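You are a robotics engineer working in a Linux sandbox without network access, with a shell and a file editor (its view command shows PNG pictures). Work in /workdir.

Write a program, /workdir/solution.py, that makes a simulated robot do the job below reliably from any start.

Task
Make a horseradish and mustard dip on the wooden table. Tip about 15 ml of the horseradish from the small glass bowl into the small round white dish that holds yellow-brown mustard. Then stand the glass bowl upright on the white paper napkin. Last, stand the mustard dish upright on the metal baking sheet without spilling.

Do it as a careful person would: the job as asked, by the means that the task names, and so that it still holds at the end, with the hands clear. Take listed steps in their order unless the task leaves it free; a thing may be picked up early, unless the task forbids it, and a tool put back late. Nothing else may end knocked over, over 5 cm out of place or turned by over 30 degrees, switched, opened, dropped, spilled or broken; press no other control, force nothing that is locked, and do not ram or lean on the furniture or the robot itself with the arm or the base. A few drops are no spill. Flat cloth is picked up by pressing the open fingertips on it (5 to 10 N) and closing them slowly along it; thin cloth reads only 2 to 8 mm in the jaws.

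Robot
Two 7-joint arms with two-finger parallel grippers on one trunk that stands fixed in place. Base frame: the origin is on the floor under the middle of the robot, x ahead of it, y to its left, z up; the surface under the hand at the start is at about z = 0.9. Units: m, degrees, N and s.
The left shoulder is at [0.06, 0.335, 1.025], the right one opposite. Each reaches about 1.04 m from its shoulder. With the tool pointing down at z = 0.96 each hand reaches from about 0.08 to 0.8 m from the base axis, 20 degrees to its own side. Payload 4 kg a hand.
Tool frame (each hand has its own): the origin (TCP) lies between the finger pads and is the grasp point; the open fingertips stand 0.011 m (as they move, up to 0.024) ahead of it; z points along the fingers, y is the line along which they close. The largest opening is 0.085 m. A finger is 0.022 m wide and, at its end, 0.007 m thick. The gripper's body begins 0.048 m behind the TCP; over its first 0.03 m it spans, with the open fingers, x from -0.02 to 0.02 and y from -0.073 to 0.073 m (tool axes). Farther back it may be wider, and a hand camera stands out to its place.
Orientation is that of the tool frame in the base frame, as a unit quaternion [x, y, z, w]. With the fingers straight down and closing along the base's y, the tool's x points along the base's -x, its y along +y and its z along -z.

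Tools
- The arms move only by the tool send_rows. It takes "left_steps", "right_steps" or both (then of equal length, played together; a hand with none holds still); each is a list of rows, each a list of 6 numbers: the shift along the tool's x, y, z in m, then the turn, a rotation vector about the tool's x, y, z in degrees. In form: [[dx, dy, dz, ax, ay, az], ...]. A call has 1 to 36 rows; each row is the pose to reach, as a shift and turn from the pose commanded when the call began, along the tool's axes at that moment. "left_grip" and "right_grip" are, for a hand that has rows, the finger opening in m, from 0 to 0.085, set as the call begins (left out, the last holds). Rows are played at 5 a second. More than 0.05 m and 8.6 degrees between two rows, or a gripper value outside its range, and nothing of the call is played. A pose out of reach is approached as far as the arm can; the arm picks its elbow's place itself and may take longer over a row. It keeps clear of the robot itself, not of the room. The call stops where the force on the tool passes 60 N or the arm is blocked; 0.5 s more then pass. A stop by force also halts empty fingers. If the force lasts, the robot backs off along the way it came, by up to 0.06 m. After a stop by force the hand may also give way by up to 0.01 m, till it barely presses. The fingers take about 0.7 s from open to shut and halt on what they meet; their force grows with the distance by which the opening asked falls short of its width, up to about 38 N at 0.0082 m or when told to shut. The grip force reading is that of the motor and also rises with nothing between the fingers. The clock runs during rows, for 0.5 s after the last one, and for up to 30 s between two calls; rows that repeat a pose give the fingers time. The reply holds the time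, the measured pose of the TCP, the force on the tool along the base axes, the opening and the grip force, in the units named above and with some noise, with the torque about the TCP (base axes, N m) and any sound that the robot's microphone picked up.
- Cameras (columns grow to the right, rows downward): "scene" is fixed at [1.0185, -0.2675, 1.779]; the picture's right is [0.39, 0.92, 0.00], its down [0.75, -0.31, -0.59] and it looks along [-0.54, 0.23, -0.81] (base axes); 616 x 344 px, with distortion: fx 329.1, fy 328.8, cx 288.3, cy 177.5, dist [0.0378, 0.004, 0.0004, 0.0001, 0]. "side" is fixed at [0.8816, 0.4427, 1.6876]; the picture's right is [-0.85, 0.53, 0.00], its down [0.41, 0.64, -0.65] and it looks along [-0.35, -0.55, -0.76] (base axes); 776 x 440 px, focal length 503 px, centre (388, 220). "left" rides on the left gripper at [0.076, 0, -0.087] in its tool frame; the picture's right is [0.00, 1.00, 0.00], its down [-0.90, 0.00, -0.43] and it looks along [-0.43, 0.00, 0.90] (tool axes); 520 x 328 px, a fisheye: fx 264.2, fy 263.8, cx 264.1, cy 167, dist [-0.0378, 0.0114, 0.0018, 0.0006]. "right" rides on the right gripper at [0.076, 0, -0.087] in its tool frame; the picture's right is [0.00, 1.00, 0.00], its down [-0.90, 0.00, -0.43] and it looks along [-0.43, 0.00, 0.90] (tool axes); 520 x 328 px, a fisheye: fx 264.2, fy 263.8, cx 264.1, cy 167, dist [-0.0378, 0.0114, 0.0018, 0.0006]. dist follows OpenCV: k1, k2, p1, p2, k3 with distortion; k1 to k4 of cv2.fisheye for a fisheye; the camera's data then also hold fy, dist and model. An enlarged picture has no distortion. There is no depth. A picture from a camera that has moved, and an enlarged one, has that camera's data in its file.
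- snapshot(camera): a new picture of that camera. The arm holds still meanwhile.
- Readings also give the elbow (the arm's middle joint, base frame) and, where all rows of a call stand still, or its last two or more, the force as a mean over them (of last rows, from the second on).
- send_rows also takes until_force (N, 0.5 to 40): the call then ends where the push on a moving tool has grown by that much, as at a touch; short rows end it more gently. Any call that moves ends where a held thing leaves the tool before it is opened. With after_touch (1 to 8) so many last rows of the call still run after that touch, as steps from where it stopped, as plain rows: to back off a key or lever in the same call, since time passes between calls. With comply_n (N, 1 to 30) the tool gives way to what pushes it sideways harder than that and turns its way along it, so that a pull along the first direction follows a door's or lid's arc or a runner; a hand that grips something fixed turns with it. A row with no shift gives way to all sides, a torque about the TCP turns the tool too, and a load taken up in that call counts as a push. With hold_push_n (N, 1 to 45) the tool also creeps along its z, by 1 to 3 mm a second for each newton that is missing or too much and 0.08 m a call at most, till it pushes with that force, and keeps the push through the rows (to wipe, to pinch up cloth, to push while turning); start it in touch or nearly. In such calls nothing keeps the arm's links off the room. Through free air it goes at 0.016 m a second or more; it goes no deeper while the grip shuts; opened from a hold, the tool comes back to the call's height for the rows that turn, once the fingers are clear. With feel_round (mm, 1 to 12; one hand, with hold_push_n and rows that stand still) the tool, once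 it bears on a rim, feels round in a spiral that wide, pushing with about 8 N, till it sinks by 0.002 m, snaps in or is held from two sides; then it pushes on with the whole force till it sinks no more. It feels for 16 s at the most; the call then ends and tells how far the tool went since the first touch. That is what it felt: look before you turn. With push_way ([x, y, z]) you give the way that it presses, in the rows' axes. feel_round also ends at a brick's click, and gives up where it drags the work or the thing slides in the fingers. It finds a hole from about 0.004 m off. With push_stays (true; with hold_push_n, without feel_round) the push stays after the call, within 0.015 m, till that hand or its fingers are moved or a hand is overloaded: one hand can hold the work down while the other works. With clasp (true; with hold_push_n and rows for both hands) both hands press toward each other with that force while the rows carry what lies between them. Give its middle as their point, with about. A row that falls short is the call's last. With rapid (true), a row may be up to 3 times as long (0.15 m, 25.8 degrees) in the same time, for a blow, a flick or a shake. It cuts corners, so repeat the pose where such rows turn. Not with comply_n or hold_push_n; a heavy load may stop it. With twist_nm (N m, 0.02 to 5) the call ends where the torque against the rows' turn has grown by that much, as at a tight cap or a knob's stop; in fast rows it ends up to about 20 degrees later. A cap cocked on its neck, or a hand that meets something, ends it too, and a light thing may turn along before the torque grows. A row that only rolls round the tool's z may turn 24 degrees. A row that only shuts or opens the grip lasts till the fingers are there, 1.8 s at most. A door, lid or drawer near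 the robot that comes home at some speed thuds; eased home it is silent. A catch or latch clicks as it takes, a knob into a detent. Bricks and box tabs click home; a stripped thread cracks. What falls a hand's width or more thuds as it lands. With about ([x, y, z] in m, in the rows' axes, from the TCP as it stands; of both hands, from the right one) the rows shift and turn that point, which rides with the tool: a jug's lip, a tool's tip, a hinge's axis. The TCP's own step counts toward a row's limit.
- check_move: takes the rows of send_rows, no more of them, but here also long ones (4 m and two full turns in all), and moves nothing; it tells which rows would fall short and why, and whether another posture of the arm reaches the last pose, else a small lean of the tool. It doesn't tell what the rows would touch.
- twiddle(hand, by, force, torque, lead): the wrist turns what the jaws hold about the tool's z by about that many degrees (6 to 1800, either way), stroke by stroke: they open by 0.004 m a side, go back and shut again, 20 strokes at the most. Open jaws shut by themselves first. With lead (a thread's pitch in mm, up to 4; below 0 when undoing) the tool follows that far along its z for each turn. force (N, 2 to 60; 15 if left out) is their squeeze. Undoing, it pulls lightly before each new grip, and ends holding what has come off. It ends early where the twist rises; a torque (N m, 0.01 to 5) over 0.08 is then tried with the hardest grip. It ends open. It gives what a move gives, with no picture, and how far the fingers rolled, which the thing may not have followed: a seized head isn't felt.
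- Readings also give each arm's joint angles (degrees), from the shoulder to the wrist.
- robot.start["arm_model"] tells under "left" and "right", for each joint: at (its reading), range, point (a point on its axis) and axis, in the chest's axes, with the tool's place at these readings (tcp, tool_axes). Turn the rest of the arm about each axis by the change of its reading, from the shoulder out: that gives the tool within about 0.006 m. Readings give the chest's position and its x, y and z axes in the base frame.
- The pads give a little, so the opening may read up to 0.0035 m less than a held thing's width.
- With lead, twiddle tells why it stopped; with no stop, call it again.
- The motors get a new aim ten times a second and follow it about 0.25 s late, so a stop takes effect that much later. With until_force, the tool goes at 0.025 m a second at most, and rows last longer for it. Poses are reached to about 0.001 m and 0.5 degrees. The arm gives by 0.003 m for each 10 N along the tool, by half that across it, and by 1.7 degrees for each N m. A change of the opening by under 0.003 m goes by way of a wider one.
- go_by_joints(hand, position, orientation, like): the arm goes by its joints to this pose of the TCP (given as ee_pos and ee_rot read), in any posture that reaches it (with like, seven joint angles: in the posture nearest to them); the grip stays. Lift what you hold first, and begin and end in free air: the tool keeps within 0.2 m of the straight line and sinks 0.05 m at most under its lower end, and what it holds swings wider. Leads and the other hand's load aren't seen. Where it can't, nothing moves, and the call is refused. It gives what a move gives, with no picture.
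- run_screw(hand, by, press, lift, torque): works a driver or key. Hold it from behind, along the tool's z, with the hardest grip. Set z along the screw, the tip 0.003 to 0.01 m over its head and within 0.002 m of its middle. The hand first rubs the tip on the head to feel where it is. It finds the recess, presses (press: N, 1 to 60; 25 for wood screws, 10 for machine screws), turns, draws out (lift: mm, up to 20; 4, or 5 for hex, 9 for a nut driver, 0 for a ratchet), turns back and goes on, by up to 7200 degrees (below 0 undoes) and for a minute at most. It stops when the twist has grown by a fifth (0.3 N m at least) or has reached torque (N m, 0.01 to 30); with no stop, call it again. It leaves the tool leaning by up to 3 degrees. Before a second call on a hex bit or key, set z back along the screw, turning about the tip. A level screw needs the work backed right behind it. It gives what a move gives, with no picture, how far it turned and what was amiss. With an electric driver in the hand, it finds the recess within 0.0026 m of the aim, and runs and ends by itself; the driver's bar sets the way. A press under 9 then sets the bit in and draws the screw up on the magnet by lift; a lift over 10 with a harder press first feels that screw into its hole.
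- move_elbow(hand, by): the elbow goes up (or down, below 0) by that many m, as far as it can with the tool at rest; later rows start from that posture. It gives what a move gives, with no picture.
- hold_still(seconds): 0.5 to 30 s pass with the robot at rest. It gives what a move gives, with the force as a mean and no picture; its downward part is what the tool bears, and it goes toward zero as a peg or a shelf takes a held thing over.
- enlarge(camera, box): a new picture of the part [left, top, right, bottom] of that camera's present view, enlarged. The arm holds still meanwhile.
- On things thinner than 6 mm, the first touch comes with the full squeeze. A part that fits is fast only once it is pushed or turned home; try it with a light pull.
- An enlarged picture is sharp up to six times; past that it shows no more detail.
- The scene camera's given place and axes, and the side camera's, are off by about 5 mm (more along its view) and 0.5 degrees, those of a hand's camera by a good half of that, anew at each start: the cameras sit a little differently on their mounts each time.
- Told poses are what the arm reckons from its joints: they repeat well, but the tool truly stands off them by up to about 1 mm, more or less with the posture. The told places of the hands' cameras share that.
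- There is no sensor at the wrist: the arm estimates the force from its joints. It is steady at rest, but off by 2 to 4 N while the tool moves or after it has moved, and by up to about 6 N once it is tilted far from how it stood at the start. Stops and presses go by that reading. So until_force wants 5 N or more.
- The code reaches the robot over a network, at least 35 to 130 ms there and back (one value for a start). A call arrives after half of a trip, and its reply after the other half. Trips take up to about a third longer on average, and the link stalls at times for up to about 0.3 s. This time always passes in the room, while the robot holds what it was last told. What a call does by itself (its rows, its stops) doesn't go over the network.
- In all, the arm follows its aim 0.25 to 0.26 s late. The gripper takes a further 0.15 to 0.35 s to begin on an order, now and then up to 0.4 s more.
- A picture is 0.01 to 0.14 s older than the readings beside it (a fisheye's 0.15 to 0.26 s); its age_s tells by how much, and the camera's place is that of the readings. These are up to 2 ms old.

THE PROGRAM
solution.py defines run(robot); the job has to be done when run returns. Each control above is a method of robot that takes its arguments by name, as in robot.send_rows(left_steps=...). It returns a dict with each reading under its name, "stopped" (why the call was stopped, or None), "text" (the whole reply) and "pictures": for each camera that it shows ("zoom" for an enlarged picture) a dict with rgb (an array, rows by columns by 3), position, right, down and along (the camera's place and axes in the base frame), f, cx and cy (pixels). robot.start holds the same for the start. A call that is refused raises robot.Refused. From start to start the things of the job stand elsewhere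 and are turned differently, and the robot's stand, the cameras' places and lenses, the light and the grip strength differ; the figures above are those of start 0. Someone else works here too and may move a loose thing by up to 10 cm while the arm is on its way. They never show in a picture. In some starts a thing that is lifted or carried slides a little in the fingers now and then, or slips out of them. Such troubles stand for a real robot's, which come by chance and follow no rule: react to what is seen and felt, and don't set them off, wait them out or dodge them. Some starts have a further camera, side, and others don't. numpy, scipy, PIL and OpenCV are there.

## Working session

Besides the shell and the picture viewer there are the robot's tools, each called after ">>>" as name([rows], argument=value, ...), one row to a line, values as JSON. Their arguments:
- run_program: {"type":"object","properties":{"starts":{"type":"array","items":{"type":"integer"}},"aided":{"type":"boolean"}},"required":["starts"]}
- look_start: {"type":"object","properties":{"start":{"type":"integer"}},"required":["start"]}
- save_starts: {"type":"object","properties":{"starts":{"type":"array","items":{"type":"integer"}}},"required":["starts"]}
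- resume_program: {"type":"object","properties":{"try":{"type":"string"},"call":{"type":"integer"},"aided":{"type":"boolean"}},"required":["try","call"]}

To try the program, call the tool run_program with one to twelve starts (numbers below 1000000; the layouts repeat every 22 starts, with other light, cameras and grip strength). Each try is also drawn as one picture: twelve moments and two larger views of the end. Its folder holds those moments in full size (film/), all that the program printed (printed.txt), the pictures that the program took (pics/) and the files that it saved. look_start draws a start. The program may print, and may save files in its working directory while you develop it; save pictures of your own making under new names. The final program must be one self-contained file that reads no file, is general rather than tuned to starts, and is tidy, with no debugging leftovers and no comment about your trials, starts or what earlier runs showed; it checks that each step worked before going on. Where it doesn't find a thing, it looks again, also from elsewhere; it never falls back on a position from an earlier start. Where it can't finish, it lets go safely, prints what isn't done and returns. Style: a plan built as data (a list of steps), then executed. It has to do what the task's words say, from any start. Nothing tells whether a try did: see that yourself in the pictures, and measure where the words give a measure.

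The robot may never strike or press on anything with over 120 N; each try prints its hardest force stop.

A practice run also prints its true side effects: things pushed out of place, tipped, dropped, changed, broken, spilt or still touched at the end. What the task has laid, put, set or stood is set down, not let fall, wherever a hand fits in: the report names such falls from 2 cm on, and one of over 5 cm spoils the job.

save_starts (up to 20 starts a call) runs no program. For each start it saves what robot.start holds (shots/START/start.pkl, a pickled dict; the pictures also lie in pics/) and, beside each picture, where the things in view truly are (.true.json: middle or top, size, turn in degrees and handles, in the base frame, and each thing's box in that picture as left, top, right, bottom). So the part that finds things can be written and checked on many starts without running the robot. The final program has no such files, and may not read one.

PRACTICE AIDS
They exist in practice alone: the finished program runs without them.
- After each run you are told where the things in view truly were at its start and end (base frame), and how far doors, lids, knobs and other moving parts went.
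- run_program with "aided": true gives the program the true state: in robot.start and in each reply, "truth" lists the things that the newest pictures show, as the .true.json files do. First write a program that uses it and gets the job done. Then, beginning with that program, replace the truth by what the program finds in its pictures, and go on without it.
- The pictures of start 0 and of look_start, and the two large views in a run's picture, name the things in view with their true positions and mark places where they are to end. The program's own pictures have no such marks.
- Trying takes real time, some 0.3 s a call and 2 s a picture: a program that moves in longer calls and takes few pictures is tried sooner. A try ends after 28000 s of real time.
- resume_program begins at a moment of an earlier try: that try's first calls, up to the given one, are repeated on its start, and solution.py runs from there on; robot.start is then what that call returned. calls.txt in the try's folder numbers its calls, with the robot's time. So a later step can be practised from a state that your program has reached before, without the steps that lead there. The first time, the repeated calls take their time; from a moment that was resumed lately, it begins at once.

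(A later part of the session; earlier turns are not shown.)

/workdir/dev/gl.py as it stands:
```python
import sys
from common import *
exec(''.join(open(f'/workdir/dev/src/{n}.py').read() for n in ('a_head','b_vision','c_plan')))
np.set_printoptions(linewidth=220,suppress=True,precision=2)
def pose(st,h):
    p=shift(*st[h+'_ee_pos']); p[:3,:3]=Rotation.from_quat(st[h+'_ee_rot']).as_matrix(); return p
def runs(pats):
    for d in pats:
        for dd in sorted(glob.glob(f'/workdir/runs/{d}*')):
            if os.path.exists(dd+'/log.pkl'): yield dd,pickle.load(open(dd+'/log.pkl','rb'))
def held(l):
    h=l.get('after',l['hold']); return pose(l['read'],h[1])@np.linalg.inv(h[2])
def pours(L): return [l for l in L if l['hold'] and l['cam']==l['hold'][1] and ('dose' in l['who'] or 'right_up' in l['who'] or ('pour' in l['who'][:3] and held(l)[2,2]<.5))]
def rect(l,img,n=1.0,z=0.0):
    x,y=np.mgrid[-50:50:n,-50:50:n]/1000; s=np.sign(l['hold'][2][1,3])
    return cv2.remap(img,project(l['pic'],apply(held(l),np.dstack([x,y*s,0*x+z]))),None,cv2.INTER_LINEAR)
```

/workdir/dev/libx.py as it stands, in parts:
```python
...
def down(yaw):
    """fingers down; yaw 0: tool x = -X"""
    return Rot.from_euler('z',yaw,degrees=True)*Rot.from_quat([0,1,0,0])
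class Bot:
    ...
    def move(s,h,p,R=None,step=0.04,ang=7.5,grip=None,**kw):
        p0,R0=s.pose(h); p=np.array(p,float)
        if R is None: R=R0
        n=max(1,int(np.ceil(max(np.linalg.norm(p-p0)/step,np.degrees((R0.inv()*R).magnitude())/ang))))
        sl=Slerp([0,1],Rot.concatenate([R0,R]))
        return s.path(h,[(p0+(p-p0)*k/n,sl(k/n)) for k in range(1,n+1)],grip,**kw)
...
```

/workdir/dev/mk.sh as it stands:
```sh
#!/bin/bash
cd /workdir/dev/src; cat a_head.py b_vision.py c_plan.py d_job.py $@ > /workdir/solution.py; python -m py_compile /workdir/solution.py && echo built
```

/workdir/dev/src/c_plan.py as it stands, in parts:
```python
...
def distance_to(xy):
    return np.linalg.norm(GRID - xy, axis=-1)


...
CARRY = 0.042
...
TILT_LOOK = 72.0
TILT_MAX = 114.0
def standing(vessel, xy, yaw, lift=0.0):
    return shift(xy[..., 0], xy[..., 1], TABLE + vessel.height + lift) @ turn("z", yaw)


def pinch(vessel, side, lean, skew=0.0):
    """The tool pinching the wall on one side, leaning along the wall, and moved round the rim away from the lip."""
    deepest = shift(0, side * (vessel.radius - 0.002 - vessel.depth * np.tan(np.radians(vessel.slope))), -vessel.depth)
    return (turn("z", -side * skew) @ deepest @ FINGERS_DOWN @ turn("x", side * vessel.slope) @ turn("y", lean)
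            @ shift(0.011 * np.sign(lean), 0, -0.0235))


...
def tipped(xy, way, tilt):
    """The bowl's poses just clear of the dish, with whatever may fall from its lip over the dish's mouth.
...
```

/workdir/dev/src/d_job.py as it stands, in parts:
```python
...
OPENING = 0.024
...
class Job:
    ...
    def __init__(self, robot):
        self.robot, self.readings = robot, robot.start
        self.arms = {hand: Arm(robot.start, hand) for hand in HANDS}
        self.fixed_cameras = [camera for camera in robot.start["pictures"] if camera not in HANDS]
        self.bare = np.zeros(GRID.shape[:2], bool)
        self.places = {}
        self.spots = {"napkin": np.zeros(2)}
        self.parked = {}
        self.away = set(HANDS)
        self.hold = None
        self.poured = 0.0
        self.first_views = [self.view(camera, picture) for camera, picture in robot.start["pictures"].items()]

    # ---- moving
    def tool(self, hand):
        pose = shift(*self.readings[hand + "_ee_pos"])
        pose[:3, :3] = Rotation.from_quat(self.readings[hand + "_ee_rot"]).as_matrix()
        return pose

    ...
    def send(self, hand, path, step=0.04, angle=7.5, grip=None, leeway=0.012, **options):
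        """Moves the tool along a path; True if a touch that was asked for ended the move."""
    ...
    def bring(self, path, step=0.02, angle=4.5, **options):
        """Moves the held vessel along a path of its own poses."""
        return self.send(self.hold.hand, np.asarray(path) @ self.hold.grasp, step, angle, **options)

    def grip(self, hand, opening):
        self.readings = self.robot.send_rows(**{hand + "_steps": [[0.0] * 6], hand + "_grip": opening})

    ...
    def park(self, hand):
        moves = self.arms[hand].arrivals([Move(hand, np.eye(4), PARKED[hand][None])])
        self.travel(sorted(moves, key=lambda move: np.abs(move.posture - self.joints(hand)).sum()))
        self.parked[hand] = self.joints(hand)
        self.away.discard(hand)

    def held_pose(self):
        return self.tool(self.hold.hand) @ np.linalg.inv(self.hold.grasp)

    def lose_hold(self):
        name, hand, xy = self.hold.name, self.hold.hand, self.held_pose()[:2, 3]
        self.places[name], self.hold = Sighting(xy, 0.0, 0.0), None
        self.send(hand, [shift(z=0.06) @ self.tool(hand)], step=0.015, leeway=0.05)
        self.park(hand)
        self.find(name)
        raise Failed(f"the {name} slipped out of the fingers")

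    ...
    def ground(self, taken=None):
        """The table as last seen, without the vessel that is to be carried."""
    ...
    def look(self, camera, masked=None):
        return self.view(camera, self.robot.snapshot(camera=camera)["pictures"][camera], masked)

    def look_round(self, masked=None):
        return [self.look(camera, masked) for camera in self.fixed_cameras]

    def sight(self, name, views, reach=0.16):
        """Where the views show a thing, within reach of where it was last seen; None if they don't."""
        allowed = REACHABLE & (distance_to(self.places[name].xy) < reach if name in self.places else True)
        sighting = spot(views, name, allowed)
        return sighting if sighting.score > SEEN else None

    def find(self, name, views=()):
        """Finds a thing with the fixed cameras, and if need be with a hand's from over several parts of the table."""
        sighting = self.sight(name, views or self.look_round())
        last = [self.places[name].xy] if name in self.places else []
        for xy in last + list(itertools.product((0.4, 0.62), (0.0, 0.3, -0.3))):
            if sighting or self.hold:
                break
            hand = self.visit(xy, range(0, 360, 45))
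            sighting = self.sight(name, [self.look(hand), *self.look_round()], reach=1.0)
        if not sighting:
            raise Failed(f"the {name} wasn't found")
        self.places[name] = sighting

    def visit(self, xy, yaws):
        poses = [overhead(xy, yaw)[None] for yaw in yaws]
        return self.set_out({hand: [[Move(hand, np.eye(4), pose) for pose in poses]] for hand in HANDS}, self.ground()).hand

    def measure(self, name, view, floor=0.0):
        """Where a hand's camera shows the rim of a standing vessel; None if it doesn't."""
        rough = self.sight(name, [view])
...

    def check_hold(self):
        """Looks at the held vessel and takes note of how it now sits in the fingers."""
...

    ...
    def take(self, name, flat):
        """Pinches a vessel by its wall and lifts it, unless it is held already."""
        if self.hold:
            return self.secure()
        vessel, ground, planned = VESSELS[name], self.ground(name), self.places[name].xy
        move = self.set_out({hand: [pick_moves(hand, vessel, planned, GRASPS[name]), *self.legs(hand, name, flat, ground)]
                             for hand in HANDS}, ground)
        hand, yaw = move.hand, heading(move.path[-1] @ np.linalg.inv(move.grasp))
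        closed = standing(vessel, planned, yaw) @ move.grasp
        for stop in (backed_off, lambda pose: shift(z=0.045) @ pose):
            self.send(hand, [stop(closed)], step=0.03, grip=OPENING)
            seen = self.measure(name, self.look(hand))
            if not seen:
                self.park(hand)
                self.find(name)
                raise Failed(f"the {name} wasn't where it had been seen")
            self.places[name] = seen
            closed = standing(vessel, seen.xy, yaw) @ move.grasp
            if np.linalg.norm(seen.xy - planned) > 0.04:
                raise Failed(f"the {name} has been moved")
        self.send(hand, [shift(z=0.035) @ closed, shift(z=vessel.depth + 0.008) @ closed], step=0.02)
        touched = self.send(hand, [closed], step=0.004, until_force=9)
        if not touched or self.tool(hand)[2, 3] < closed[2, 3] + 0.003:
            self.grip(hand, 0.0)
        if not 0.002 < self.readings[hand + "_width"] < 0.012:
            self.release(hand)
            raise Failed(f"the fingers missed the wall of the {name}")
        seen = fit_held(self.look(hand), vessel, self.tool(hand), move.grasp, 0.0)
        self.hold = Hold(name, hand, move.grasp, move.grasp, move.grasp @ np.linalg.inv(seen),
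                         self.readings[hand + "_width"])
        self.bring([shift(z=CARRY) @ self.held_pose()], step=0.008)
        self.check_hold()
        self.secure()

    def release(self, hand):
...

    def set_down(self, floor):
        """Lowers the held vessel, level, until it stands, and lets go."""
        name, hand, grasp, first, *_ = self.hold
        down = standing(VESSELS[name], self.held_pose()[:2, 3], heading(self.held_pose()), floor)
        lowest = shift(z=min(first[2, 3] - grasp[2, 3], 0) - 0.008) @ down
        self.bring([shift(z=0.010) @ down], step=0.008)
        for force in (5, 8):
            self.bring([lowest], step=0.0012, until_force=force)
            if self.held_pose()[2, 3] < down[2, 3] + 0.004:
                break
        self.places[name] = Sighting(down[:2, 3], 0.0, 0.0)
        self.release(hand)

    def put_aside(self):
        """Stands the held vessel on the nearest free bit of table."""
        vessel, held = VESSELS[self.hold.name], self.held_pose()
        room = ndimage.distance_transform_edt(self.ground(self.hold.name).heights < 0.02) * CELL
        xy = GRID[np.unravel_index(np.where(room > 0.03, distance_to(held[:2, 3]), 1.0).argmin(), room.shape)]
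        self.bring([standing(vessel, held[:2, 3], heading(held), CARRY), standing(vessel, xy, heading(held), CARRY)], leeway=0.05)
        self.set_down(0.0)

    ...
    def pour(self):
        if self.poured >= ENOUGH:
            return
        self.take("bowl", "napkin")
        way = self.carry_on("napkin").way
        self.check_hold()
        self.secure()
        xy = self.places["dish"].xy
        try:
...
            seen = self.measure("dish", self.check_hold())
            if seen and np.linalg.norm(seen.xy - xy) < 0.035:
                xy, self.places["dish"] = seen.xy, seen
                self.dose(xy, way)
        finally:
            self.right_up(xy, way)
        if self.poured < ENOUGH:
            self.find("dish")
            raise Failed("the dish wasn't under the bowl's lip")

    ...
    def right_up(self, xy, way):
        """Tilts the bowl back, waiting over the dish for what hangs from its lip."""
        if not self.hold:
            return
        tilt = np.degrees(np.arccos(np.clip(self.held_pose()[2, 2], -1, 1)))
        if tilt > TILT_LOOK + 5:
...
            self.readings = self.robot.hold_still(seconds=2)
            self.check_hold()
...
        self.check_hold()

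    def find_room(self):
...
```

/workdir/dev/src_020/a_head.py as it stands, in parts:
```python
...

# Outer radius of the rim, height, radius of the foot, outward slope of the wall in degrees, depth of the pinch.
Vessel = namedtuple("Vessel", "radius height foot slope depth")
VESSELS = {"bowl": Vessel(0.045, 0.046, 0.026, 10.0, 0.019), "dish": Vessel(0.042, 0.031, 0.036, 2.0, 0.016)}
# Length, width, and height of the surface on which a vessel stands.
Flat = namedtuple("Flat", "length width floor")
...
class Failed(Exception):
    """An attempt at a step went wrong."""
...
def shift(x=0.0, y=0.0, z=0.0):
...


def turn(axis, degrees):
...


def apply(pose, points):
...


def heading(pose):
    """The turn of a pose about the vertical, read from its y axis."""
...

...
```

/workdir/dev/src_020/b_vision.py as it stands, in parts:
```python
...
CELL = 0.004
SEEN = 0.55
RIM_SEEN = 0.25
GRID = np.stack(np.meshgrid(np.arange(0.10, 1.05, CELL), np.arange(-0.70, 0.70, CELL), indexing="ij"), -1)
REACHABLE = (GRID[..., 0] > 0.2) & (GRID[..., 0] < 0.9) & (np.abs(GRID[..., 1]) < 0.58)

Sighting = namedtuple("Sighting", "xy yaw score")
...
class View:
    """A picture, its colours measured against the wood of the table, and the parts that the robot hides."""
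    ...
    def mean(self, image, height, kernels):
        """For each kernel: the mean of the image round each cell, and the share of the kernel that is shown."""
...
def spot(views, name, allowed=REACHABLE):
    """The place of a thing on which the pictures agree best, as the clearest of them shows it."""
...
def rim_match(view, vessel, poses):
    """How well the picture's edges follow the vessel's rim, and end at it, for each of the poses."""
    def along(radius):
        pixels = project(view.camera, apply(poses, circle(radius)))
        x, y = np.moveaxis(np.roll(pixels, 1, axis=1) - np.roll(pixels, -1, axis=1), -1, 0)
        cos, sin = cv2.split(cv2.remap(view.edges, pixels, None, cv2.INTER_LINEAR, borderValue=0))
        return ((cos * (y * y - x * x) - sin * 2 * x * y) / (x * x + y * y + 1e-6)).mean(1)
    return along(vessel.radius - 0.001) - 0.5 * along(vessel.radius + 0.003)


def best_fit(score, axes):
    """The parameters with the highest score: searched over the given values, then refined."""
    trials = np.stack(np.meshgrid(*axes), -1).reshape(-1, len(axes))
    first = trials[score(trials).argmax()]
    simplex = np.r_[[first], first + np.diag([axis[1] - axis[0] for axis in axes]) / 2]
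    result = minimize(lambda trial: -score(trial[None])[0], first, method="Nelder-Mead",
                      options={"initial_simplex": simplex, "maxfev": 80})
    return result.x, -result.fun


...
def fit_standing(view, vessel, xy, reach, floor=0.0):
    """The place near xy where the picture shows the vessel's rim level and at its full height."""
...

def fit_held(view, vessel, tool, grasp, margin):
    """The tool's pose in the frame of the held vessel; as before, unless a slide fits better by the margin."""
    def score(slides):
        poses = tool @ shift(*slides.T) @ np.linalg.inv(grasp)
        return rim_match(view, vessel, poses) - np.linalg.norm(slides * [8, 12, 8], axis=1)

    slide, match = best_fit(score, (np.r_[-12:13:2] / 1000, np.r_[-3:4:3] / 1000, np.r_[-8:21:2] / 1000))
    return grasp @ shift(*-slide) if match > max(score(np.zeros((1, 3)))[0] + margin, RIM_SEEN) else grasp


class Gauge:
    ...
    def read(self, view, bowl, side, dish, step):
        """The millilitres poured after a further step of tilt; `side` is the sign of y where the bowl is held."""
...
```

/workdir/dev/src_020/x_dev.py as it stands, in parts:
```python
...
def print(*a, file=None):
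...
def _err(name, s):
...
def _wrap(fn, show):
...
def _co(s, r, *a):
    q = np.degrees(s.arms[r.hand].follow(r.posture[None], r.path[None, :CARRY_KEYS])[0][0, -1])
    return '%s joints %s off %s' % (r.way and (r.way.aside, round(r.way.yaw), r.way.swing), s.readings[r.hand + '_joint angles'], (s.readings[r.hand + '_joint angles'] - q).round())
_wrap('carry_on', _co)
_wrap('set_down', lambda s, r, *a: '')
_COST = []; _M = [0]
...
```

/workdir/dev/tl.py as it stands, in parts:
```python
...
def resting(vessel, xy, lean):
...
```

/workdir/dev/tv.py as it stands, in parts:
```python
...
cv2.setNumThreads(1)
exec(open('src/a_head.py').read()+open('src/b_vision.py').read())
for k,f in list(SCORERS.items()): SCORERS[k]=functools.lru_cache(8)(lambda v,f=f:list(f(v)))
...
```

```bash
cd /workdir/dev; cat > tl7.py <<'EOF'
from tl import *
cv2.setNumThreads(1)
def fit2(views, vessel, xy, reach=0.016, pen=0.003):
    steps = np.arange(-reach, reach + 1e-6, 0.002); leans = np.arange(-24, 25, 6.)
    f = lambda t: np.mean([rim_match(view, vessel, resting(vessel, xy + t[:, :2], t[:, 2:])) for view in views],0) - pen*np.hypot(t[:,2],t[:,3])
    return best_fit(f, (steps, steps, leans, leans))
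(dd,L),=runs(['020_start20'])
ii=[i for i,l in enumerate(L) if l['who'][0]=='take' and i>60][:1]
for i in ii:
    l=L[i]; v=View(l['pic']); t=l['truth']['dish']; print(l['places']['dish'])
    for reach in (.045,.14):
        a=fit_standing(v,VESSELS['dish'],l['places']['dish'][0],reach) if reach<.1 else fit_standing(v,VESSELS['dish'],np.array(t['centre'][:2])+.003,.04); print(a,a.xy-t['centre'][:2])
    p,m=fit2([v],VESSELS['dish'],a.xy); P=resting(VESSELS['dish'],a.xy+p[:2],p[2:])[0]; print(p,m,1000*(apply(P,[[0,0,-.0155]])[0]-t['centre']))
for dd,L in runs(['020_','016_']):
    for i,l in enumerate(L[:62]):
        if l['who'][0]=='take' and L[i-1]['who'][0]!='take' and L[i+1]['who'][0]=='take':
            n='dish' if 'stand' in l['who'] else 'bowl'; t=l['truth'].get(n)
            if not t: continue
            vs=[View(l['pic']),View(L[i+1]['pic'])]; a=fit_standing(vs[0],VESSELS[n],np.array(t['centre'][:2]),.02); o='%s %d %s level %.2f e%s'%(dd[-7:],i,n,a.score,(1000*(a.xy-t['centre'][:2])).round())
            for V in (vs[:1],vs):
                p,m=fit2(V,VESSELS[n],a.xy); P=resting(VESSELS[n],a.xy+p[:2],p[2:])[0]
                o+='  | %.2f %s e%s'%(m,p[2:].round(),(1000*(apply(P,[[0,0,-VESSELS[n].height/2]])[0]-t['centre'])).round())
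            print(o)
EOF
python tl7.py
```

```text
(array([ 0.47, -0.16]), 0.0, 0.0)
Sighting(xy=array([ 0.43, -0.17]), yaw=0.0, score=np.float64(0.14253181219100952)) [-0.02 -0.08]
Sighting(xy=array([ 0.45, -0.09]), yaw=0.0, score=np.float64(0.5636760592460632)) [-0.  0.]
[ 0.01 -0.01 11.85  8.65] 0.7711176270171473 [ 1.73 -1.77  0.11]
start18 2 bowl level 0.61 e[-0.  5.]  | 0.65 [-3.  3.] e[4. 3. 4.]  | 0.58 [-1.  2.] e[4. 4. 3.]
start18 41 dish level 0.66 e[ 6. -3.]  | 0.81 [-4. -1.] e[ 3. -2.  5.]  | 0.75 [-3. -2.] e[ 3. -2.  5.]
start19 2 bowl level 0.61 e[ 2. -5.]  | 0.68 [-7. -2.] e[ 0. -0.  5.]  | 0.61 [-5. -2.] e[ 0. -1.  4.]
start19 38 dish level 0.63 e[ 2. -5.]  | 0.83 [-6. -7.] e[ 0. -2.  8.]  | 0.75 [-4. -8.] e[ 1. -2.  8.]
start20 2 bowl level 0.60 e[-0. -5.]  | 0.64 [2. 2.] e[-2. -4.  3.]  | 0.56 [ 0. -2.] e[-3. -3.  3.]
start20 39 dish level 0.67 e[-3. -6.]  | 0.89 [-4. -3.] e[-3. -3.  6.]  | 0.74 [-3. -4.] e[-3. -3.  5.]
start21 2 bowl level 0.55 e[1. 5.]  | 0.62 [-1.  8.] e[-1.  2.  6.]  | 0.54 [6. 3.] e[0. 3. 5.]
start21 51 dish level 0.69 e[-0.  2.]  | 0.89 [ 1. -3.] e[-1. -1.  5.]  | 0.77 [ 1. -3.] e[-1. -1.  5.]
start34 2 bowl level 0.68 e[ 0. -0.]  | 0.73 [-0. -0.] e[-1.  1.  2.]  | 0.62 [0. 0.] e[-1.  0.  2.]
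start34 58 dish level 0.71 e[ 3. -1.]  | 0.90 [-3. -3.] e[-0.  1.  5.]  | 0.80 [-2. -3.] e[0. 1. 5.]
start36 2 bowl level 0.62 e[3. 1.]  | 0.64 [-1.  1.] e[4. 0. 2.]  | 0.55 [ 0. -0.] e[4. 1. 2.]
start36 9 bowl level 0.65 e[3. 2.]  | 0.69 [-0.  0.] e[4. 1. 2.]  | 0.57 [-0.  0.] e[4. 2. 2.]
start36 46 dish level 0.67 e[-0. -3.]  | 0.91 [-5. -1.] e[-0.  0.  6.]  | 0.79 [-5.  0.] e[0. 0. 5.]
_start2 2 bowl level 0.63 e[ 2. -1.]  | 0.63 [-0.  0.] e[ 3. -2.  2.]  | 0.52 [ 0. -0.] e[ 2. -1.  2.]
_start2 37 dish level 0.77 e[ 0. -3.]  | 0.90 [-1.  3.] e[ 1. -3.  4.]  | 0.72 [3. 1.] e[ 1. -2.  5.]
_start3 2 bowl level 0.51 e[1. 2.]  | 0.63 [ 2. -2.] e[ 1. -1.  3.]  | 0.60 [ 2. -1.] e[ 1. -1.  3.]
_start3 37 dish level 0.68 e[-5. -2.]  | 0.90 [ 4. -5.] e[-3. -2.  6.]  | 0.72 [ 2. -5.] e[-3. -2.  6.]
_start4 2 bowl level 0.54 e[-0. -1.]  | 0.62 [-2.  7.] e[-3.  0.  5.]  | 0.57 [-3.  5.] e[-3. -0.  4.]
_start4 37 dish level 0.71 e[-1. -1.]  | 0.89 [-3. -3.] e[-3.  0.  5.]  | 0.78 [-1. -3.] e[-3.  0.  4.]
_start5 2 bowl level 0.58 e[-1. -0.]  | 0.68 [-5.  6.] e[2. 1. 5.]  | 0.63 [-4.  7.] e[2. 2. 5.]
_start5 37 dish level 0.56 e[ 3. -3.]  | 0.82 [ -4. -11.] e[2. 1. 9.]  | 0.72 [  2. -11.] e[2. 1. 9.]
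_start5 46 dish level 0.67 e[4. 0.]  | 0.90 [-3. -5.] e[2. 4. 6.]  | 0.76 [-4. -1.] e[2. 3. 5.]
_start6 2 bowl level 0.62 e[ 4. -3.]  | 0.67 [1. 1.] e[ 4. -2.  3.]  | 0.55 [4. 0.] e[ 4. -2.  4.]
_start6 37 dish level 0.68 e[ 3. -5.]  | 0.86 [-3. -2.] e[ 1. -2.  5.]  | 0.78 [-2. -2.] e[ 1. -3.  5.]
_start7 2 bowl level 0.55 e[-4.  2.]  | 0.66 [0. 6.] e[-2. -2.  5.]  | 0.59 [3. 5.] e[-2. -2.  4.]
_start7 37 dish level 0.59 e[4. 4.]  | 0.87 [-9. -8.] e[-1.  3.  9.]  | 0.76 [-9. -3.] e[-0.  3.  8.]
```

```bash
cd /workdir/dev; cat > tl8.py <<'EOF'
from tl import *
cv2.setNumThreads(1)
D={'dish':[],'bowl':[]}
for dd,L in runs(['020_','016_']):
    for i,l in enumerate(L[:62]):
        if l['who'][0]=='take' and L[i-1]['who'][0]!='take' and L[i+1]['who'][0]=='take':
            n='dish' if 'stand' in l['who'] else 'bowl'; t=l['truth'].get(n)
            if t: D[n].append((View(l['pic']),View(L[i+1]['pic']),np.array(t['centre'][:2])))
for n in D:
  for dr in (0,.0005,.001,.0015,.002,.0025):
    V=VESSELS[n]._replace(radius=VESSELS[n].radius+dr); o=''
    for k in (0,1):
        F=[(fit_standing(d[k],V,d[2],.012),d[2]) for d in D[n]]
        o+='  score %.2f min %.2f err %.1f max %.1f'%(np.mean([f.score for f,_ in F]),min(f.score for f,_ in F),np.mean([1000*np.linalg.norm(f.xy-c) for f,c in F]),np.max([1000*np.linalg.norm(f.xy-c) for f,c in F]))
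    print(n,dr,o)
EOF
python tl8.py
```

```text
dish 0   score 0.67 min 0.56 err 4.0 max 6.9  score 0.58 min 0.44 err 3.3 max 5.7
dish 0.0005   score 0.74 min 0.62 err 2.9 max 5.2  score 0.63 min 0.49 err 2.7 max 5.1
dish 0.001   score 0.81 min 0.65 err 2.9 max 5.0  score 0.66 min 0.53 err 2.7 max 5.0
dish 0.0015   score 0.85 min 0.67 err 2.7 max 4.5  score 0.67 min 0.56 err 2.6 max 5.1
dish 0.002   score 0.87 min 0.78 err 2.7 max 4.4  score 0.68 min 0.54 err 2.6 max 4.9
dish 0.0025   score 0.86 min 0.77 err 2.7 max 4.3  score 0.65 min 0.48 err 2.4 max 4.4
bowl 0   score 0.60 min 0.51 err 3.5 max 6.4  score 0.51 min 0.47 err 3.4 max 5.7
bowl 0.0005   score 0.63 min 0.55 err 3.4 max 6.6  score 0.51 min 0.45 err 3.2 max 5.5
bowl 0.001   score 0.63 min 0.57 err 3.4 max 6.7  score 0.50 min 0.42 err 2.8 max 5.4
bowl 0.0015   score 0.61 min 0.51 err 3.2 max 6.4  score 0.49 min 0.39 err 2.7 max 5.0
bowl 0.002   score 0.58 min 0.43 err 2.8 max 4.6  score 0.47 min 0.33 err 2.6 max 4.7
bowl 0.0025   score 0.54 min 0.37 err 2.8 max 4.9  score 0.44 min 0.28 err 2.5 max 4.1
```

```bash
cd /workdir/dev; python - <<'EOF'
def sub(p,*pairs):
    s=open(p).read()
    for a,b in pairs:
        assert s.count(a)==1,(p,a,s.count(a))
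        s=s.replace(a,b)
    open(p,'w').write(s)
sub('src/a_head.py',
('''# Outer radius of the rim, height, radius of the foot, outward slope of the wall in degrees, depth of the pinch.
Vessel = namedtuple("Vessel", "radius height foot slope depth")
VESSELS = {"bowl": Vessel(0.045, 0.046, 0.026, 10.0, 0.019), "dish": Vessel(0.042, 0.031, 0.036, 2.0, 0.016)}
''','''# Outer radius, radius at which the rim's edge shows, height, radius of the foot, outward slope of the wall
# in degrees, and depth of the pinch.
Vessel = namedtuple("Vessel", "radius rim height foot slope depth")
VESSELS = {"bowl": Vessel(0.045, 0.044, 0.046, 0.026, 10.0, 0.019),
           "dish": Vessel(0.042, 0.0425, 0.031, 0.036, 2.0, 0.016)}
'''))
sub('src/b_vision.py',
('return along(vessel.radius - 0.001) - 0.5 * along(vessel.radius + 0.003)','return along(vessel.rim) - 0.5 * along(vessel.rim + 0.004)'),
('"maxfev": 80}','"maxfev": 40 * len(axes)}'),
('''def fit_held(''','''def search_rim(view, vessel, allowed):
    """The place among the allowed cells where the picture shows the vessel's rim best, whatever it stands on."""
    cells = GRID[allowed]
    matches = rim_match(view, vessel, standing(vessel, cells, 0))
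    return max((fit_standing(view, vessel, xy, 0.003) for xy in cells[np.argsort(matches)[-12:]]), key=lambda fit: fit.score)


def fit_leaning(views, vessel, xy):
    """The pose of a vessel near xy that may rest with one side of its foot on something."""
    def poses(trials):
        lean = Rotation.from_rotvec(np.c_[trials[:, 2:], np.zeros(len(trials))], degrees=True)
        lift = vessel.foot * np.sin(lean.magnitude()) - vessel.height * (1 - np.cos(lean.magnitude()))
        result = standing(vessel, xy + trials[:, :2], 0, lift + 0.002)
        result[:, :3, :3] = lean.as_matrix()
        return result

    def score(trials):
        matches = [rim_match(view, vessel, poses(trials)) for view in views]
        return np.mean(matches, axis=0) - 0.005 * np.linalg.norm(trials[:, 2:], axis=1)

    steps, leans = np.r_[-16:17:2] / 1000, np.r_[-24:25:6.0]
    return poses(best_fit(score, (steps, steps, leans, leans))[0][None])[0]


def fit_held('''),
('RIM_SEEN = 0.25\n','RIM_SEEN = 0.25\nRIM_FOUND = 0.40\n'))
sub('src/d_job.py',
('''        self.hold = None
        self.poured = 0.0
''','''        self.hold = None
        self.fallen = set()
        self.poured = 0.0
'''),
('''        self.send(hand, [shift(z=0.06) @ self.tool(hand)], step=0.015, leeway=0.05)
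        self.park(hand)
''','''        self.fallen.add(name)
        self.grip(hand, OPENING)
        self.send(hand, [shift(z=0.06) @ self.tool(hand)], step=0.015, leeway=0.05)
        self.park(hand)
'''),
('''    def sight(self, name, views, reach=0.16):
        """Where the views show a thing, within reach of where it was last seen; None if they don't."""
        allowed = REACHABLE & (distance_to(self.places[name].xy) < reach if name in self.places else True)
        sighting = spot(views, name, allowed)
        return sighting if sighting.score > SEEN else None
''','''    def area(self, name, xy, reach):
        """The cells round xy where a thing can be: a vessel isn't where the other one stands."""
        others = VESSELS.keys() & self.places.keys() - {name} if name in VESSELS else ()
        return np.all([REACHABLE, distance_to(xy) < reach, *(distance_to(self.places[other].xy) > 0.02 for other in others)], 0)

    def sight(self, name, views, reach=0.16):
        """Where the views show a thing, within reach of where it was last seen; None if they don't."""
        sighting = spot(views, name, self.area(name, self.places[name].xy, reach) if name in self.places else REACHABLE)
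        return sighting if sighting.score > SEEN else None

    def sight_rim(self, name, view, xy):
        """Where a hand's camera shows the rim of a vessel anywhere round xy; None if it doesn't."""
        fit = search_rim(view, VESSELS[name], self.area(name, xy, 0.18))
        return fit if fit.score > RIM_FOUND else None
'''),
('''        sighting = self.sight(name, views or self.look_round())
        last = [self.places[name].xy] if name in self.places else []
        for xy in last + list(itertools.product((0.4, 0.62), (0.0, 0.3, -0.3))):
            if sighting or self.hold:
                break
            hand = self.visit(xy, range(0, 360, 45))
            sighting = self.sight(name, [self.look(hand), *self.look_round()], reach=1.0)
''','''        sighting = self.sight(name, views or self.look_round())
        last = [self.places[name].xy] if name in self.places else []
        for xy in last + list(itertools.product((0.42, 0.66), (0.0, 0.28, -0.28))):
            if sighting:
                break
            if self.hold:
                self.put_aside(self.places[self.hold.name].xy)
            view = self.look(self.visit(xy, range(0, 360, 45)))
            if last and name in VESSELS:
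                sighting = self.sight_rim(name, view, xy)
            sighting = sighting or self.sight(name, [view, *self.look_round()], reach=1.0)
'''),
('''        closed = standing(vessel, planned, yaw) @ move.grasp
        for stop in (backed_off, lambda pose: shift(z=0.045) @ pose):
            self.send(hand, [stop(closed)], step=0.03, grip=OPENING)
            seen = self.measure(name, self.look(hand))
''','''        pose, views = standing(vessel, planned, yaw), []
        for stop in (backed_off, lambda closed: shift(z=0.045) @ closed):
            self.send(hand, [stop(pose @ move.grasp)], step=0.03, grip=OPENING)
            views.append(self.look(hand))
            seen = self.measure(name, views[-1])
'''),
('''            closed = standing(vessel, seen.xy, yaw) @ move.grasp
            if np.linalg.norm(seen.xy - planned) > 0.04:
                raise Failed(f"the {name} has been moved")
        self.send(hand, [shift(z=0.035) @ closed, shift(z=vessel.depth + 0.008) @ closed], step=0.02)
''','''            if np.linalg.norm(seen.xy - planned) > 0.04:
                raise Failed(f"the {name} has been moved")
            pose = fit_leaning(views, vessel, seen.xy) if name in self.fallen else standing(vessel, seen.xy, 0)
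            pose = pose @ turn("z", yaw)
        closed = pose @ move.grasp
        self.send(hand, pose @ shift(z=[0.035, vessel.depth + 0.008]) @ move.grasp, step=0.02)
'''),
('''        self.bring([shift(z=CARRY) @ self.held_pose()], step=0.008)
        self.check_hold()
''','''        self.bring([standing(vessel, self.held_pose()[:2, 3], heading(self.held_pose()), CARRY)], step=0.008, angle=3)
        self.check_hold()
'''),
('''        self.places[name] = Sighting(down[:2, 3], 0.0, 0.0)
        self.release(hand)
''','''        self.places[name] = Sighting(down[:2, 3], 0.0, 0.0)
        self.fallen.discard(name)
        self.release(hand)
'''),
('''    def put_aside(self):
        """Stands the held vessel on the nearest free bit of table."""
        vessel, held = VESSELS[self.hold.name], self.held_pose()
        room = ndimage.distance_transform_edt(self.ground(self.hold.name).heights < 0.02) * CELL
        xy = GRID[np.unravel_index(np.where(room > 0.03, distance_to(held[:2, 3]), 1.0).argmin(), room.shape)]
''','''    def put_aside(self, near=None):
        """Stands the held vessel on the free bit of table that is nearest to it, or to the given place."""
        vessel, held = VESSELS[self.hold.name], self.held_pose()
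        room = ndimage.distance_transform_edt(self.ground(self.hold.name).heights < 0.02) * CELL
        distances = np.where(room > 0.03, distance_to(held[:2, 3] if near is None else near), 1.0)
        xy = GRID[np.unravel_index(distances.argmin(), room.shape)]
'''),
('''        xy = self.places["dish"].xy
        try:
            self.bring(tipped(xy, way, np.linspace(0, TILT_LOOK, 13)))
            seen = self.measure("dish", self.check_hold())
''','''        xy, views = self.places["dish"].xy, []
        try:
            self.bring(tipped(xy, way, np.linspace(0, TILT_LOOK, 13)))
            views.append(self.check_hold())
            seen = self.measure("dish", views[-1])
'''),
('''            self.find("dish")
            raise Failed("the dish wasn't under''','''            self.find("dish", [*views, self.check_hold(), *self.look_round()])
            raise Failed("the dish wasn't under'''),
('''        """Tilts the bowl back, waiting over the dish for what hangs from its lip."""
        if not self.hold:
            return
        tilt = np.degrees(np.arccos(np.clip(self.held_pose()[2, 2], -1, 1)))
        if tilt > TILT_LOOK + 5:
            self.bring(tipped(xy, way, np.linspace(tilt, TILT_LOOK, 6)), angle=7)
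            self.readings = self.robot.hold_still(seconds=2)
            self.check_hold()
        self.bring(tipped(xy, way, np.linspace(min(tilt, TILT_LOOK), 0, 13)))
        self.check_hold()
''','''        """Tilts the bowl back, quickly at first, and all the way over the dish, which catches what hangs from its lip."""
        if not self.hold:
            return
        tilts = np.arange(TILT_MAX + 1)
        tilt = tilts[np.linalg.norm(tipped(xy, way, tilts) - self.held_pose(), axis=(1, 2)).argmin()]
        for stop, angle in ((TILT_LOOK, 7), (TILT_LOOK / 2, 3), (0, 3)):
            if tilt > stop:
                self.bring(tipped(xy, way, np.linspace(tilt, stop, 7)), angle=angle)
                self.readings = self.robot.hold_still(seconds=2)
                self.check_hold()
                tilt = stop
'''))
sub('src/x_dev.py',("(r.way.aside, round(r.way.yaw), r.way.swing)","(round(r.way.yaw), r.way.swing)"),
("_wrap('set_down'","_wrap('sight_rim', lambda s, r, n, *a: n + ' ' + _err(n, r))\n_wrap('set_down'"))
EOF
./mk.sh x_dev.py; cat > tl9.py <<'EOF'
from gl import *
(dd,L),=runs(['020_start20'])
import time
for i in (45,48,54,57,63,66):
    l=L[i]; v=View(l['pic']); t=l['truth']['dish']; t0=time.time()
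    a=search_rim(v,VESSELS['dish'],distance_to(l['places']['dish'][0])<.18); P=fit_leaning([v],VESSELS['dish'],a.xy)
    print(i,a.score,1000*(a.xy-t['centre'][:2]),P[:3,2],np.degrees(np.arccos(P[2,2])),1000*(apply(P,[[0,0,-.0155]])[0]-t['centre']),time.time()-t0)
for dd,L in runs(['020_']):
    for i,l in enumerate(L[:62]):
        if l['hold'] and l['hold'][0]=='dish':
            v=View(l['pic']); P=pose(l['read'],l['hold'][1]); o=[]
            for r in (.041,.042,.0425,.043):
                V=VESSELS['dish']._replace(rim=r); g=fit_held(v,V,P,l['hold'][3],0); o.append('%.2f %s'%(rim_match(v,V,(P@np.linalg.inv(g))[None])[0],(1000*(g-l['hold'][3])[:3,3]).round()))
            print(dd[-7:],i,o)
EOF
python tl9.py
```

```text
built
45 0.6962836980819702 [4.04 0.39] [ 0.12 -0.13  0.98] 10.027213044505146 [ 2.35  2.32 -2.47] 0.7366416454315186
48 0.595880925655365 [ 1.31 -1.46] [-0.03 -0.23  0.97] 13.461141876154372 [ 3.16 -0.45 -0.55] 0.5235617160797119
54 0.588728666305542 [ 1.82 -4.2 ] [-0.07 -0.33  0.94] 19.565777146063876 [1.65 0.36 2.66] 0.5231568813323975
57 0.5979287028312683 [ 3.68 -1.17] [0.1  0.04 0.99] 6.260947269944384 [ 4.47  0.69 -4.67] 0.5734801292419434
63 0.49175024032592773 [0.99 4.83] [ 0.18 -0.11  0.98] 11.987590309290228 [ 0.75  3.82 -1.36] 0.5171692371368408
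66 0.6391155123710632 [ 0.79 -2.93] [ 0.03 -0.13  0.99] 7.441027788642571 [ 1.33 -1.73 -3.97] 0.5451376438140869
start18 44 ['0.64 [ 8. -1. -7.]', '0.64 [ 8. -2. -4.]', '0.64 [ 8. -3. -3.]', '0.64 [ 8. -4. -2.]']
start18 45 ['0.58 [ 5. -0. -9.]', '0.56 [ 7. -2. -3.]', '0.59 [ 5. -2. -5.]', '0.59 [ 5. -2. -3.]']
start19 41 ['0.68 [  7.  -1. -12.]', '0.68 [ 7. -0. -9.]', '0.68 [ 7.  0. -8.]', '0.68 [ 6.  1. -6.]']
start19 42 ['0.63 [  7.  -1. -11.]', '0.63 [ 7. -0. -9.]', '0.63 [ 7.  0. -7.]', '0.63 [ 7.  1. -6.]']
start20 42 ['0.64 [10. -4. -7.]', '0.64 [10. -3. -4.]', '0.64 [ 9. -3. -3.]', '0.64 [ 9. -3. -2.]']
start21 54 ['0.66 [ 5.  3. -7.]', '0.66 [ 5.  2. -4.]', '0.66 [ 5.  2. -3.]', '0.66 [ 5.  1. -1.]']
start21 55 ['0.51 [ 4.  3. -3.]', '0.51 [ 4.  3. -1.]', '0.51 [3. 2. 0.]', '0.51 [3. 2. 2.]']
start34 61 ['0.65 [ 7.  2. -7.]', '0.65 [ 6.  1. -4.]', '0.65 [ 6.  1. -3.]', '0.65 [ 6.  0. -2.]']
start36 49 ['0.68 [ 6.  2. -6.]', '0.68 [ 6.  1. -3.]', '0.68 [ 5.  1. -2.]', '0.68 [ 5.  0. -1.]']
start36 50 ['0.59 [ 6.  2. -2.]', '0.59 [6. 1. 1.]', '0.59 [5. 0. 2.]', '0.59 [ 5. -0.  4.]']
```

```bash
cd /workdir/dev; sed -i 's/- 0.005 \* np.linalg.norm(trials\[:, 2:\]/- 0.003 * np.linalg.norm(trials[:, 2:]/' src/b_vision.py; ./mk.sh x_dev.py
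```

```text
built
```

>>> run_program(starts=[34,20,16,4], aided=true)

```text
start 34: the program ran to its end; ended at 220 s after 128 calls; force stops 0; side effects: none; picture: runs/025_start34/film.png
truly, at the start (base frame, m): small glass bowl middle [0.577, -0.1, 0.923], turned 168.0 degrees; mustard dish middle [0.764, -0.013, 0.915], turned 172.0 degrees; paper napkin middle [0.708, 0.168, 0.901], its own corners [[0.619, 0.2, 0.9], [0.7, 0.074, 0.9], [0.7, 0.074, 0.901], [0.619, 0.2, 0.901]], 54% lying open; baking sheet top [0.605, -0.332, 0.904], turned 1.0 degrees; baking sheet middle [0.605, -0.332, 0.909], turned 1.0 degrees; teaspoon middle [0.612, -0.367, 0.911], turned -89.0 degrees
truly, at the end (base frame, m): small glass bowl middle [0.705, 0.164, 0.924], turned -109.0 degrees; mustard dish middle [0.526, -0.365, 0.919], turned 175.0 degrees; paper napkin middle [0.708, 0.168, 0.901], its own corners [[0.619, 0.2, 0.9], [0.7, 0.074, 0.9], [0.7, 0.074, 0.901], [0.619, 0.2, 0.901]], 54% lying open; baking sheet top [0.606, -0.332, 0.904], turned 1.0 degrees; tongs middle [0.455, 0.805, 0.915], turned -90.0 degrees; teaspoon middle [0.613, -0.367, 0.911], turned -89.0 degrees; baking sheet middle [0.606, -0.332, 0.909], turned 1.0 degrees; whisk middle [0.53, 0.8, 0.927], turned -90.0 degrees; small ramekin middle [0.695, 0.675, 0.923], turned -90.0 degrees
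stand the mustard dish on the baking sheet: the dish slipped out of the fingers

start 20: the program ran to its end; ended at 184 s after 140 calls; force stops 0; side effects: none; picture: runs/025_start20/film.png
truly, at the start (base frame, m): small glass bowl middle [0.475, 0.275, 0.923], turned 168.0 degrees; mustard dish middle [0.51, 0.033, 0.915], turned 166.0 degrees; paper napkin middle [0.658, 0.268, 0.901], its own corners [[0.569, 0.3, 0.9], [0.65, 0.174, 0.9], [0.65, 0.174, 0.901], [0.569, 0.3, 0.901]], 54% lying open; baking sheet top [0.555, -0.191, 0.904], turned 1.0 degrees; baking sheet middle [0.555, -0.191, 0.909], turned 1.0 degrees; teaspoon middle [0.562, -0.226, 0.911], turned -89.0 degrees; spoon middle [0.667, -0.143, 0.951], turned -88.0 degrees
truly, at the end (base frame, m): small glass bowl middle [0.655, 0.273, 0.924], turned 124.0 degrees; mustard dish middle [0.47, -0.19, 0.919], turned -176.0 degrees; paper napkin middle [0.658, 0.268, 0.901], its own corners [[0.569, 0.3, 0.9], [0.65, 0.174, 0.9], [0.65, 0.174, 0.901], [0.569, 0.3, 0.901]], 54% lying open; baking sheet top [0.556, -0.191, 0.904], turned 1.0 degrees; teaspoon middle [0.563, -0.226, 0.911], turned -89.0 degrees; rectangular dish middle [0.723, 0.552, 0.934], turned -90.0 degrees

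start 16: the program ran to its end; ended at 245 s after 182 calls; force stops 0; side effects: none; picture: runs/025_start16/film.png
truly, at the start (base frame, m): small glass bowl middle [0.37, 0.276, 0.923], turned -165.0 degrees; mustard dish middle [0.398, 0.028, 0.915], turned 162.0 degrees; paper napkin middle [0.608, 0.218, 0.901], its own corners [[0.519, 0.25, 0.9], [0.6, 0.124, 0.9], [0.6, 0.124, 0.901], [0.519, 0.25, 0.901]], 54% lying open; baking sheet top [0.45, -0.178, 0.904], turned 1.0 degrees; baking sheet middle [0.45, -0.178, 0.909], turned 1.0 degrees; teaspoon middle [0.457, -0.213, 0.911], turned -89.0 degrees; spoon middle [0.562, -0.129, 0.951], turned -88.0 degrees
truly, at the end (base frame, m): small glass bowl middle [0.612, 0.219, 0.924], turned -116.0 degrees; mustard dish middle [0.364, -0.194, 0.919], turned 164.0 degrees; paper napkin middle [0.608, 0.218, 0.901], its own corners [[0.519, 0.25, 0.9], [0.6, 0.124, 0.9], [0.6, 0.124, 0.901], [0.519, 0.25, 0.901]], 54% lying open; baking sheet top [0.453, -0.177, 0.904], turned 1.0 degrees; small ramekin middle [0.595, 0.725, 0.923], turned -90.0 degrees; teaspoon middle [0.461, -0.212, 0.911], turned -88.0 degrees; rectangular dish middle [0.673, 0.502, 0.934], turned -90.0 degrees; tongs middle [0.355, 0.855, 0.915], turned -90.0 degrees; fork middle [0.64, 0.645, 0.911], turned -4.0 degrees; whisk middle [0.43, 0.85, 0.927], turned -90.0 degrees; lid middle [0.625, 0.83, 1.021], turned -80.0 degrees; baking sheet middle [0.453, -0.177, 0.909], turned 1.0 degrees
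stand the glass bowl on the napkin: the bowl has slid in the fingers

start 4: the program ran to its end; ended at 188 s after 118 calls; force stops 0; side effects: none; picture: runs/025_start4/film.png
truly, at the start (base frame, m): small glass bowl middle [0.373, 0.072, 0.923], turned 94.0 degrees; mustard dish middle [0.715, 0.097, 0.915], turned -17.0 degrees; paper napkin middle [0.658, 0.268, 0.901], its own corners [[0.569, 0.3, 0.9], [0.65, 0.174, 0.9], [0.65, 0.174, 0.901], [0.569, 0.3, 0.901]], 54% lying open; baking sheet top [0.555, -0.163, 0.904], turned 1.0 degrees; teaspoon middle [0.562, -0.198, 0.911], turned -89.0 degrees; baking sheet middle [0.555, -0.163, 0.909], turned 1.0 degrees; spoon middle [0.667, -0.114, 0.951], turned -88.0 degrees
truly, at the end (base frame, m): small glass bowl middle [0.657, 0.258, 0.924], turned 136.0 degrees; mustard dish middle [0.463, -0.187, 0.919], turned 79.0 degrees; paper napkin middle [0.658, 0.268, 0.901], its own corners [[0.569, 0.3, 0.9], [0.65, 0.174, 0.9], [0.65, 0.174, 0.901], [0.569, 0.3, 0.901]], 54% lying open; baking sheet top [0.556, -0.163, 0.904], turned 1.0 degrees; rectangular dish middle [0.723, 0.552, 0.934], turned -90.0 degrees
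```

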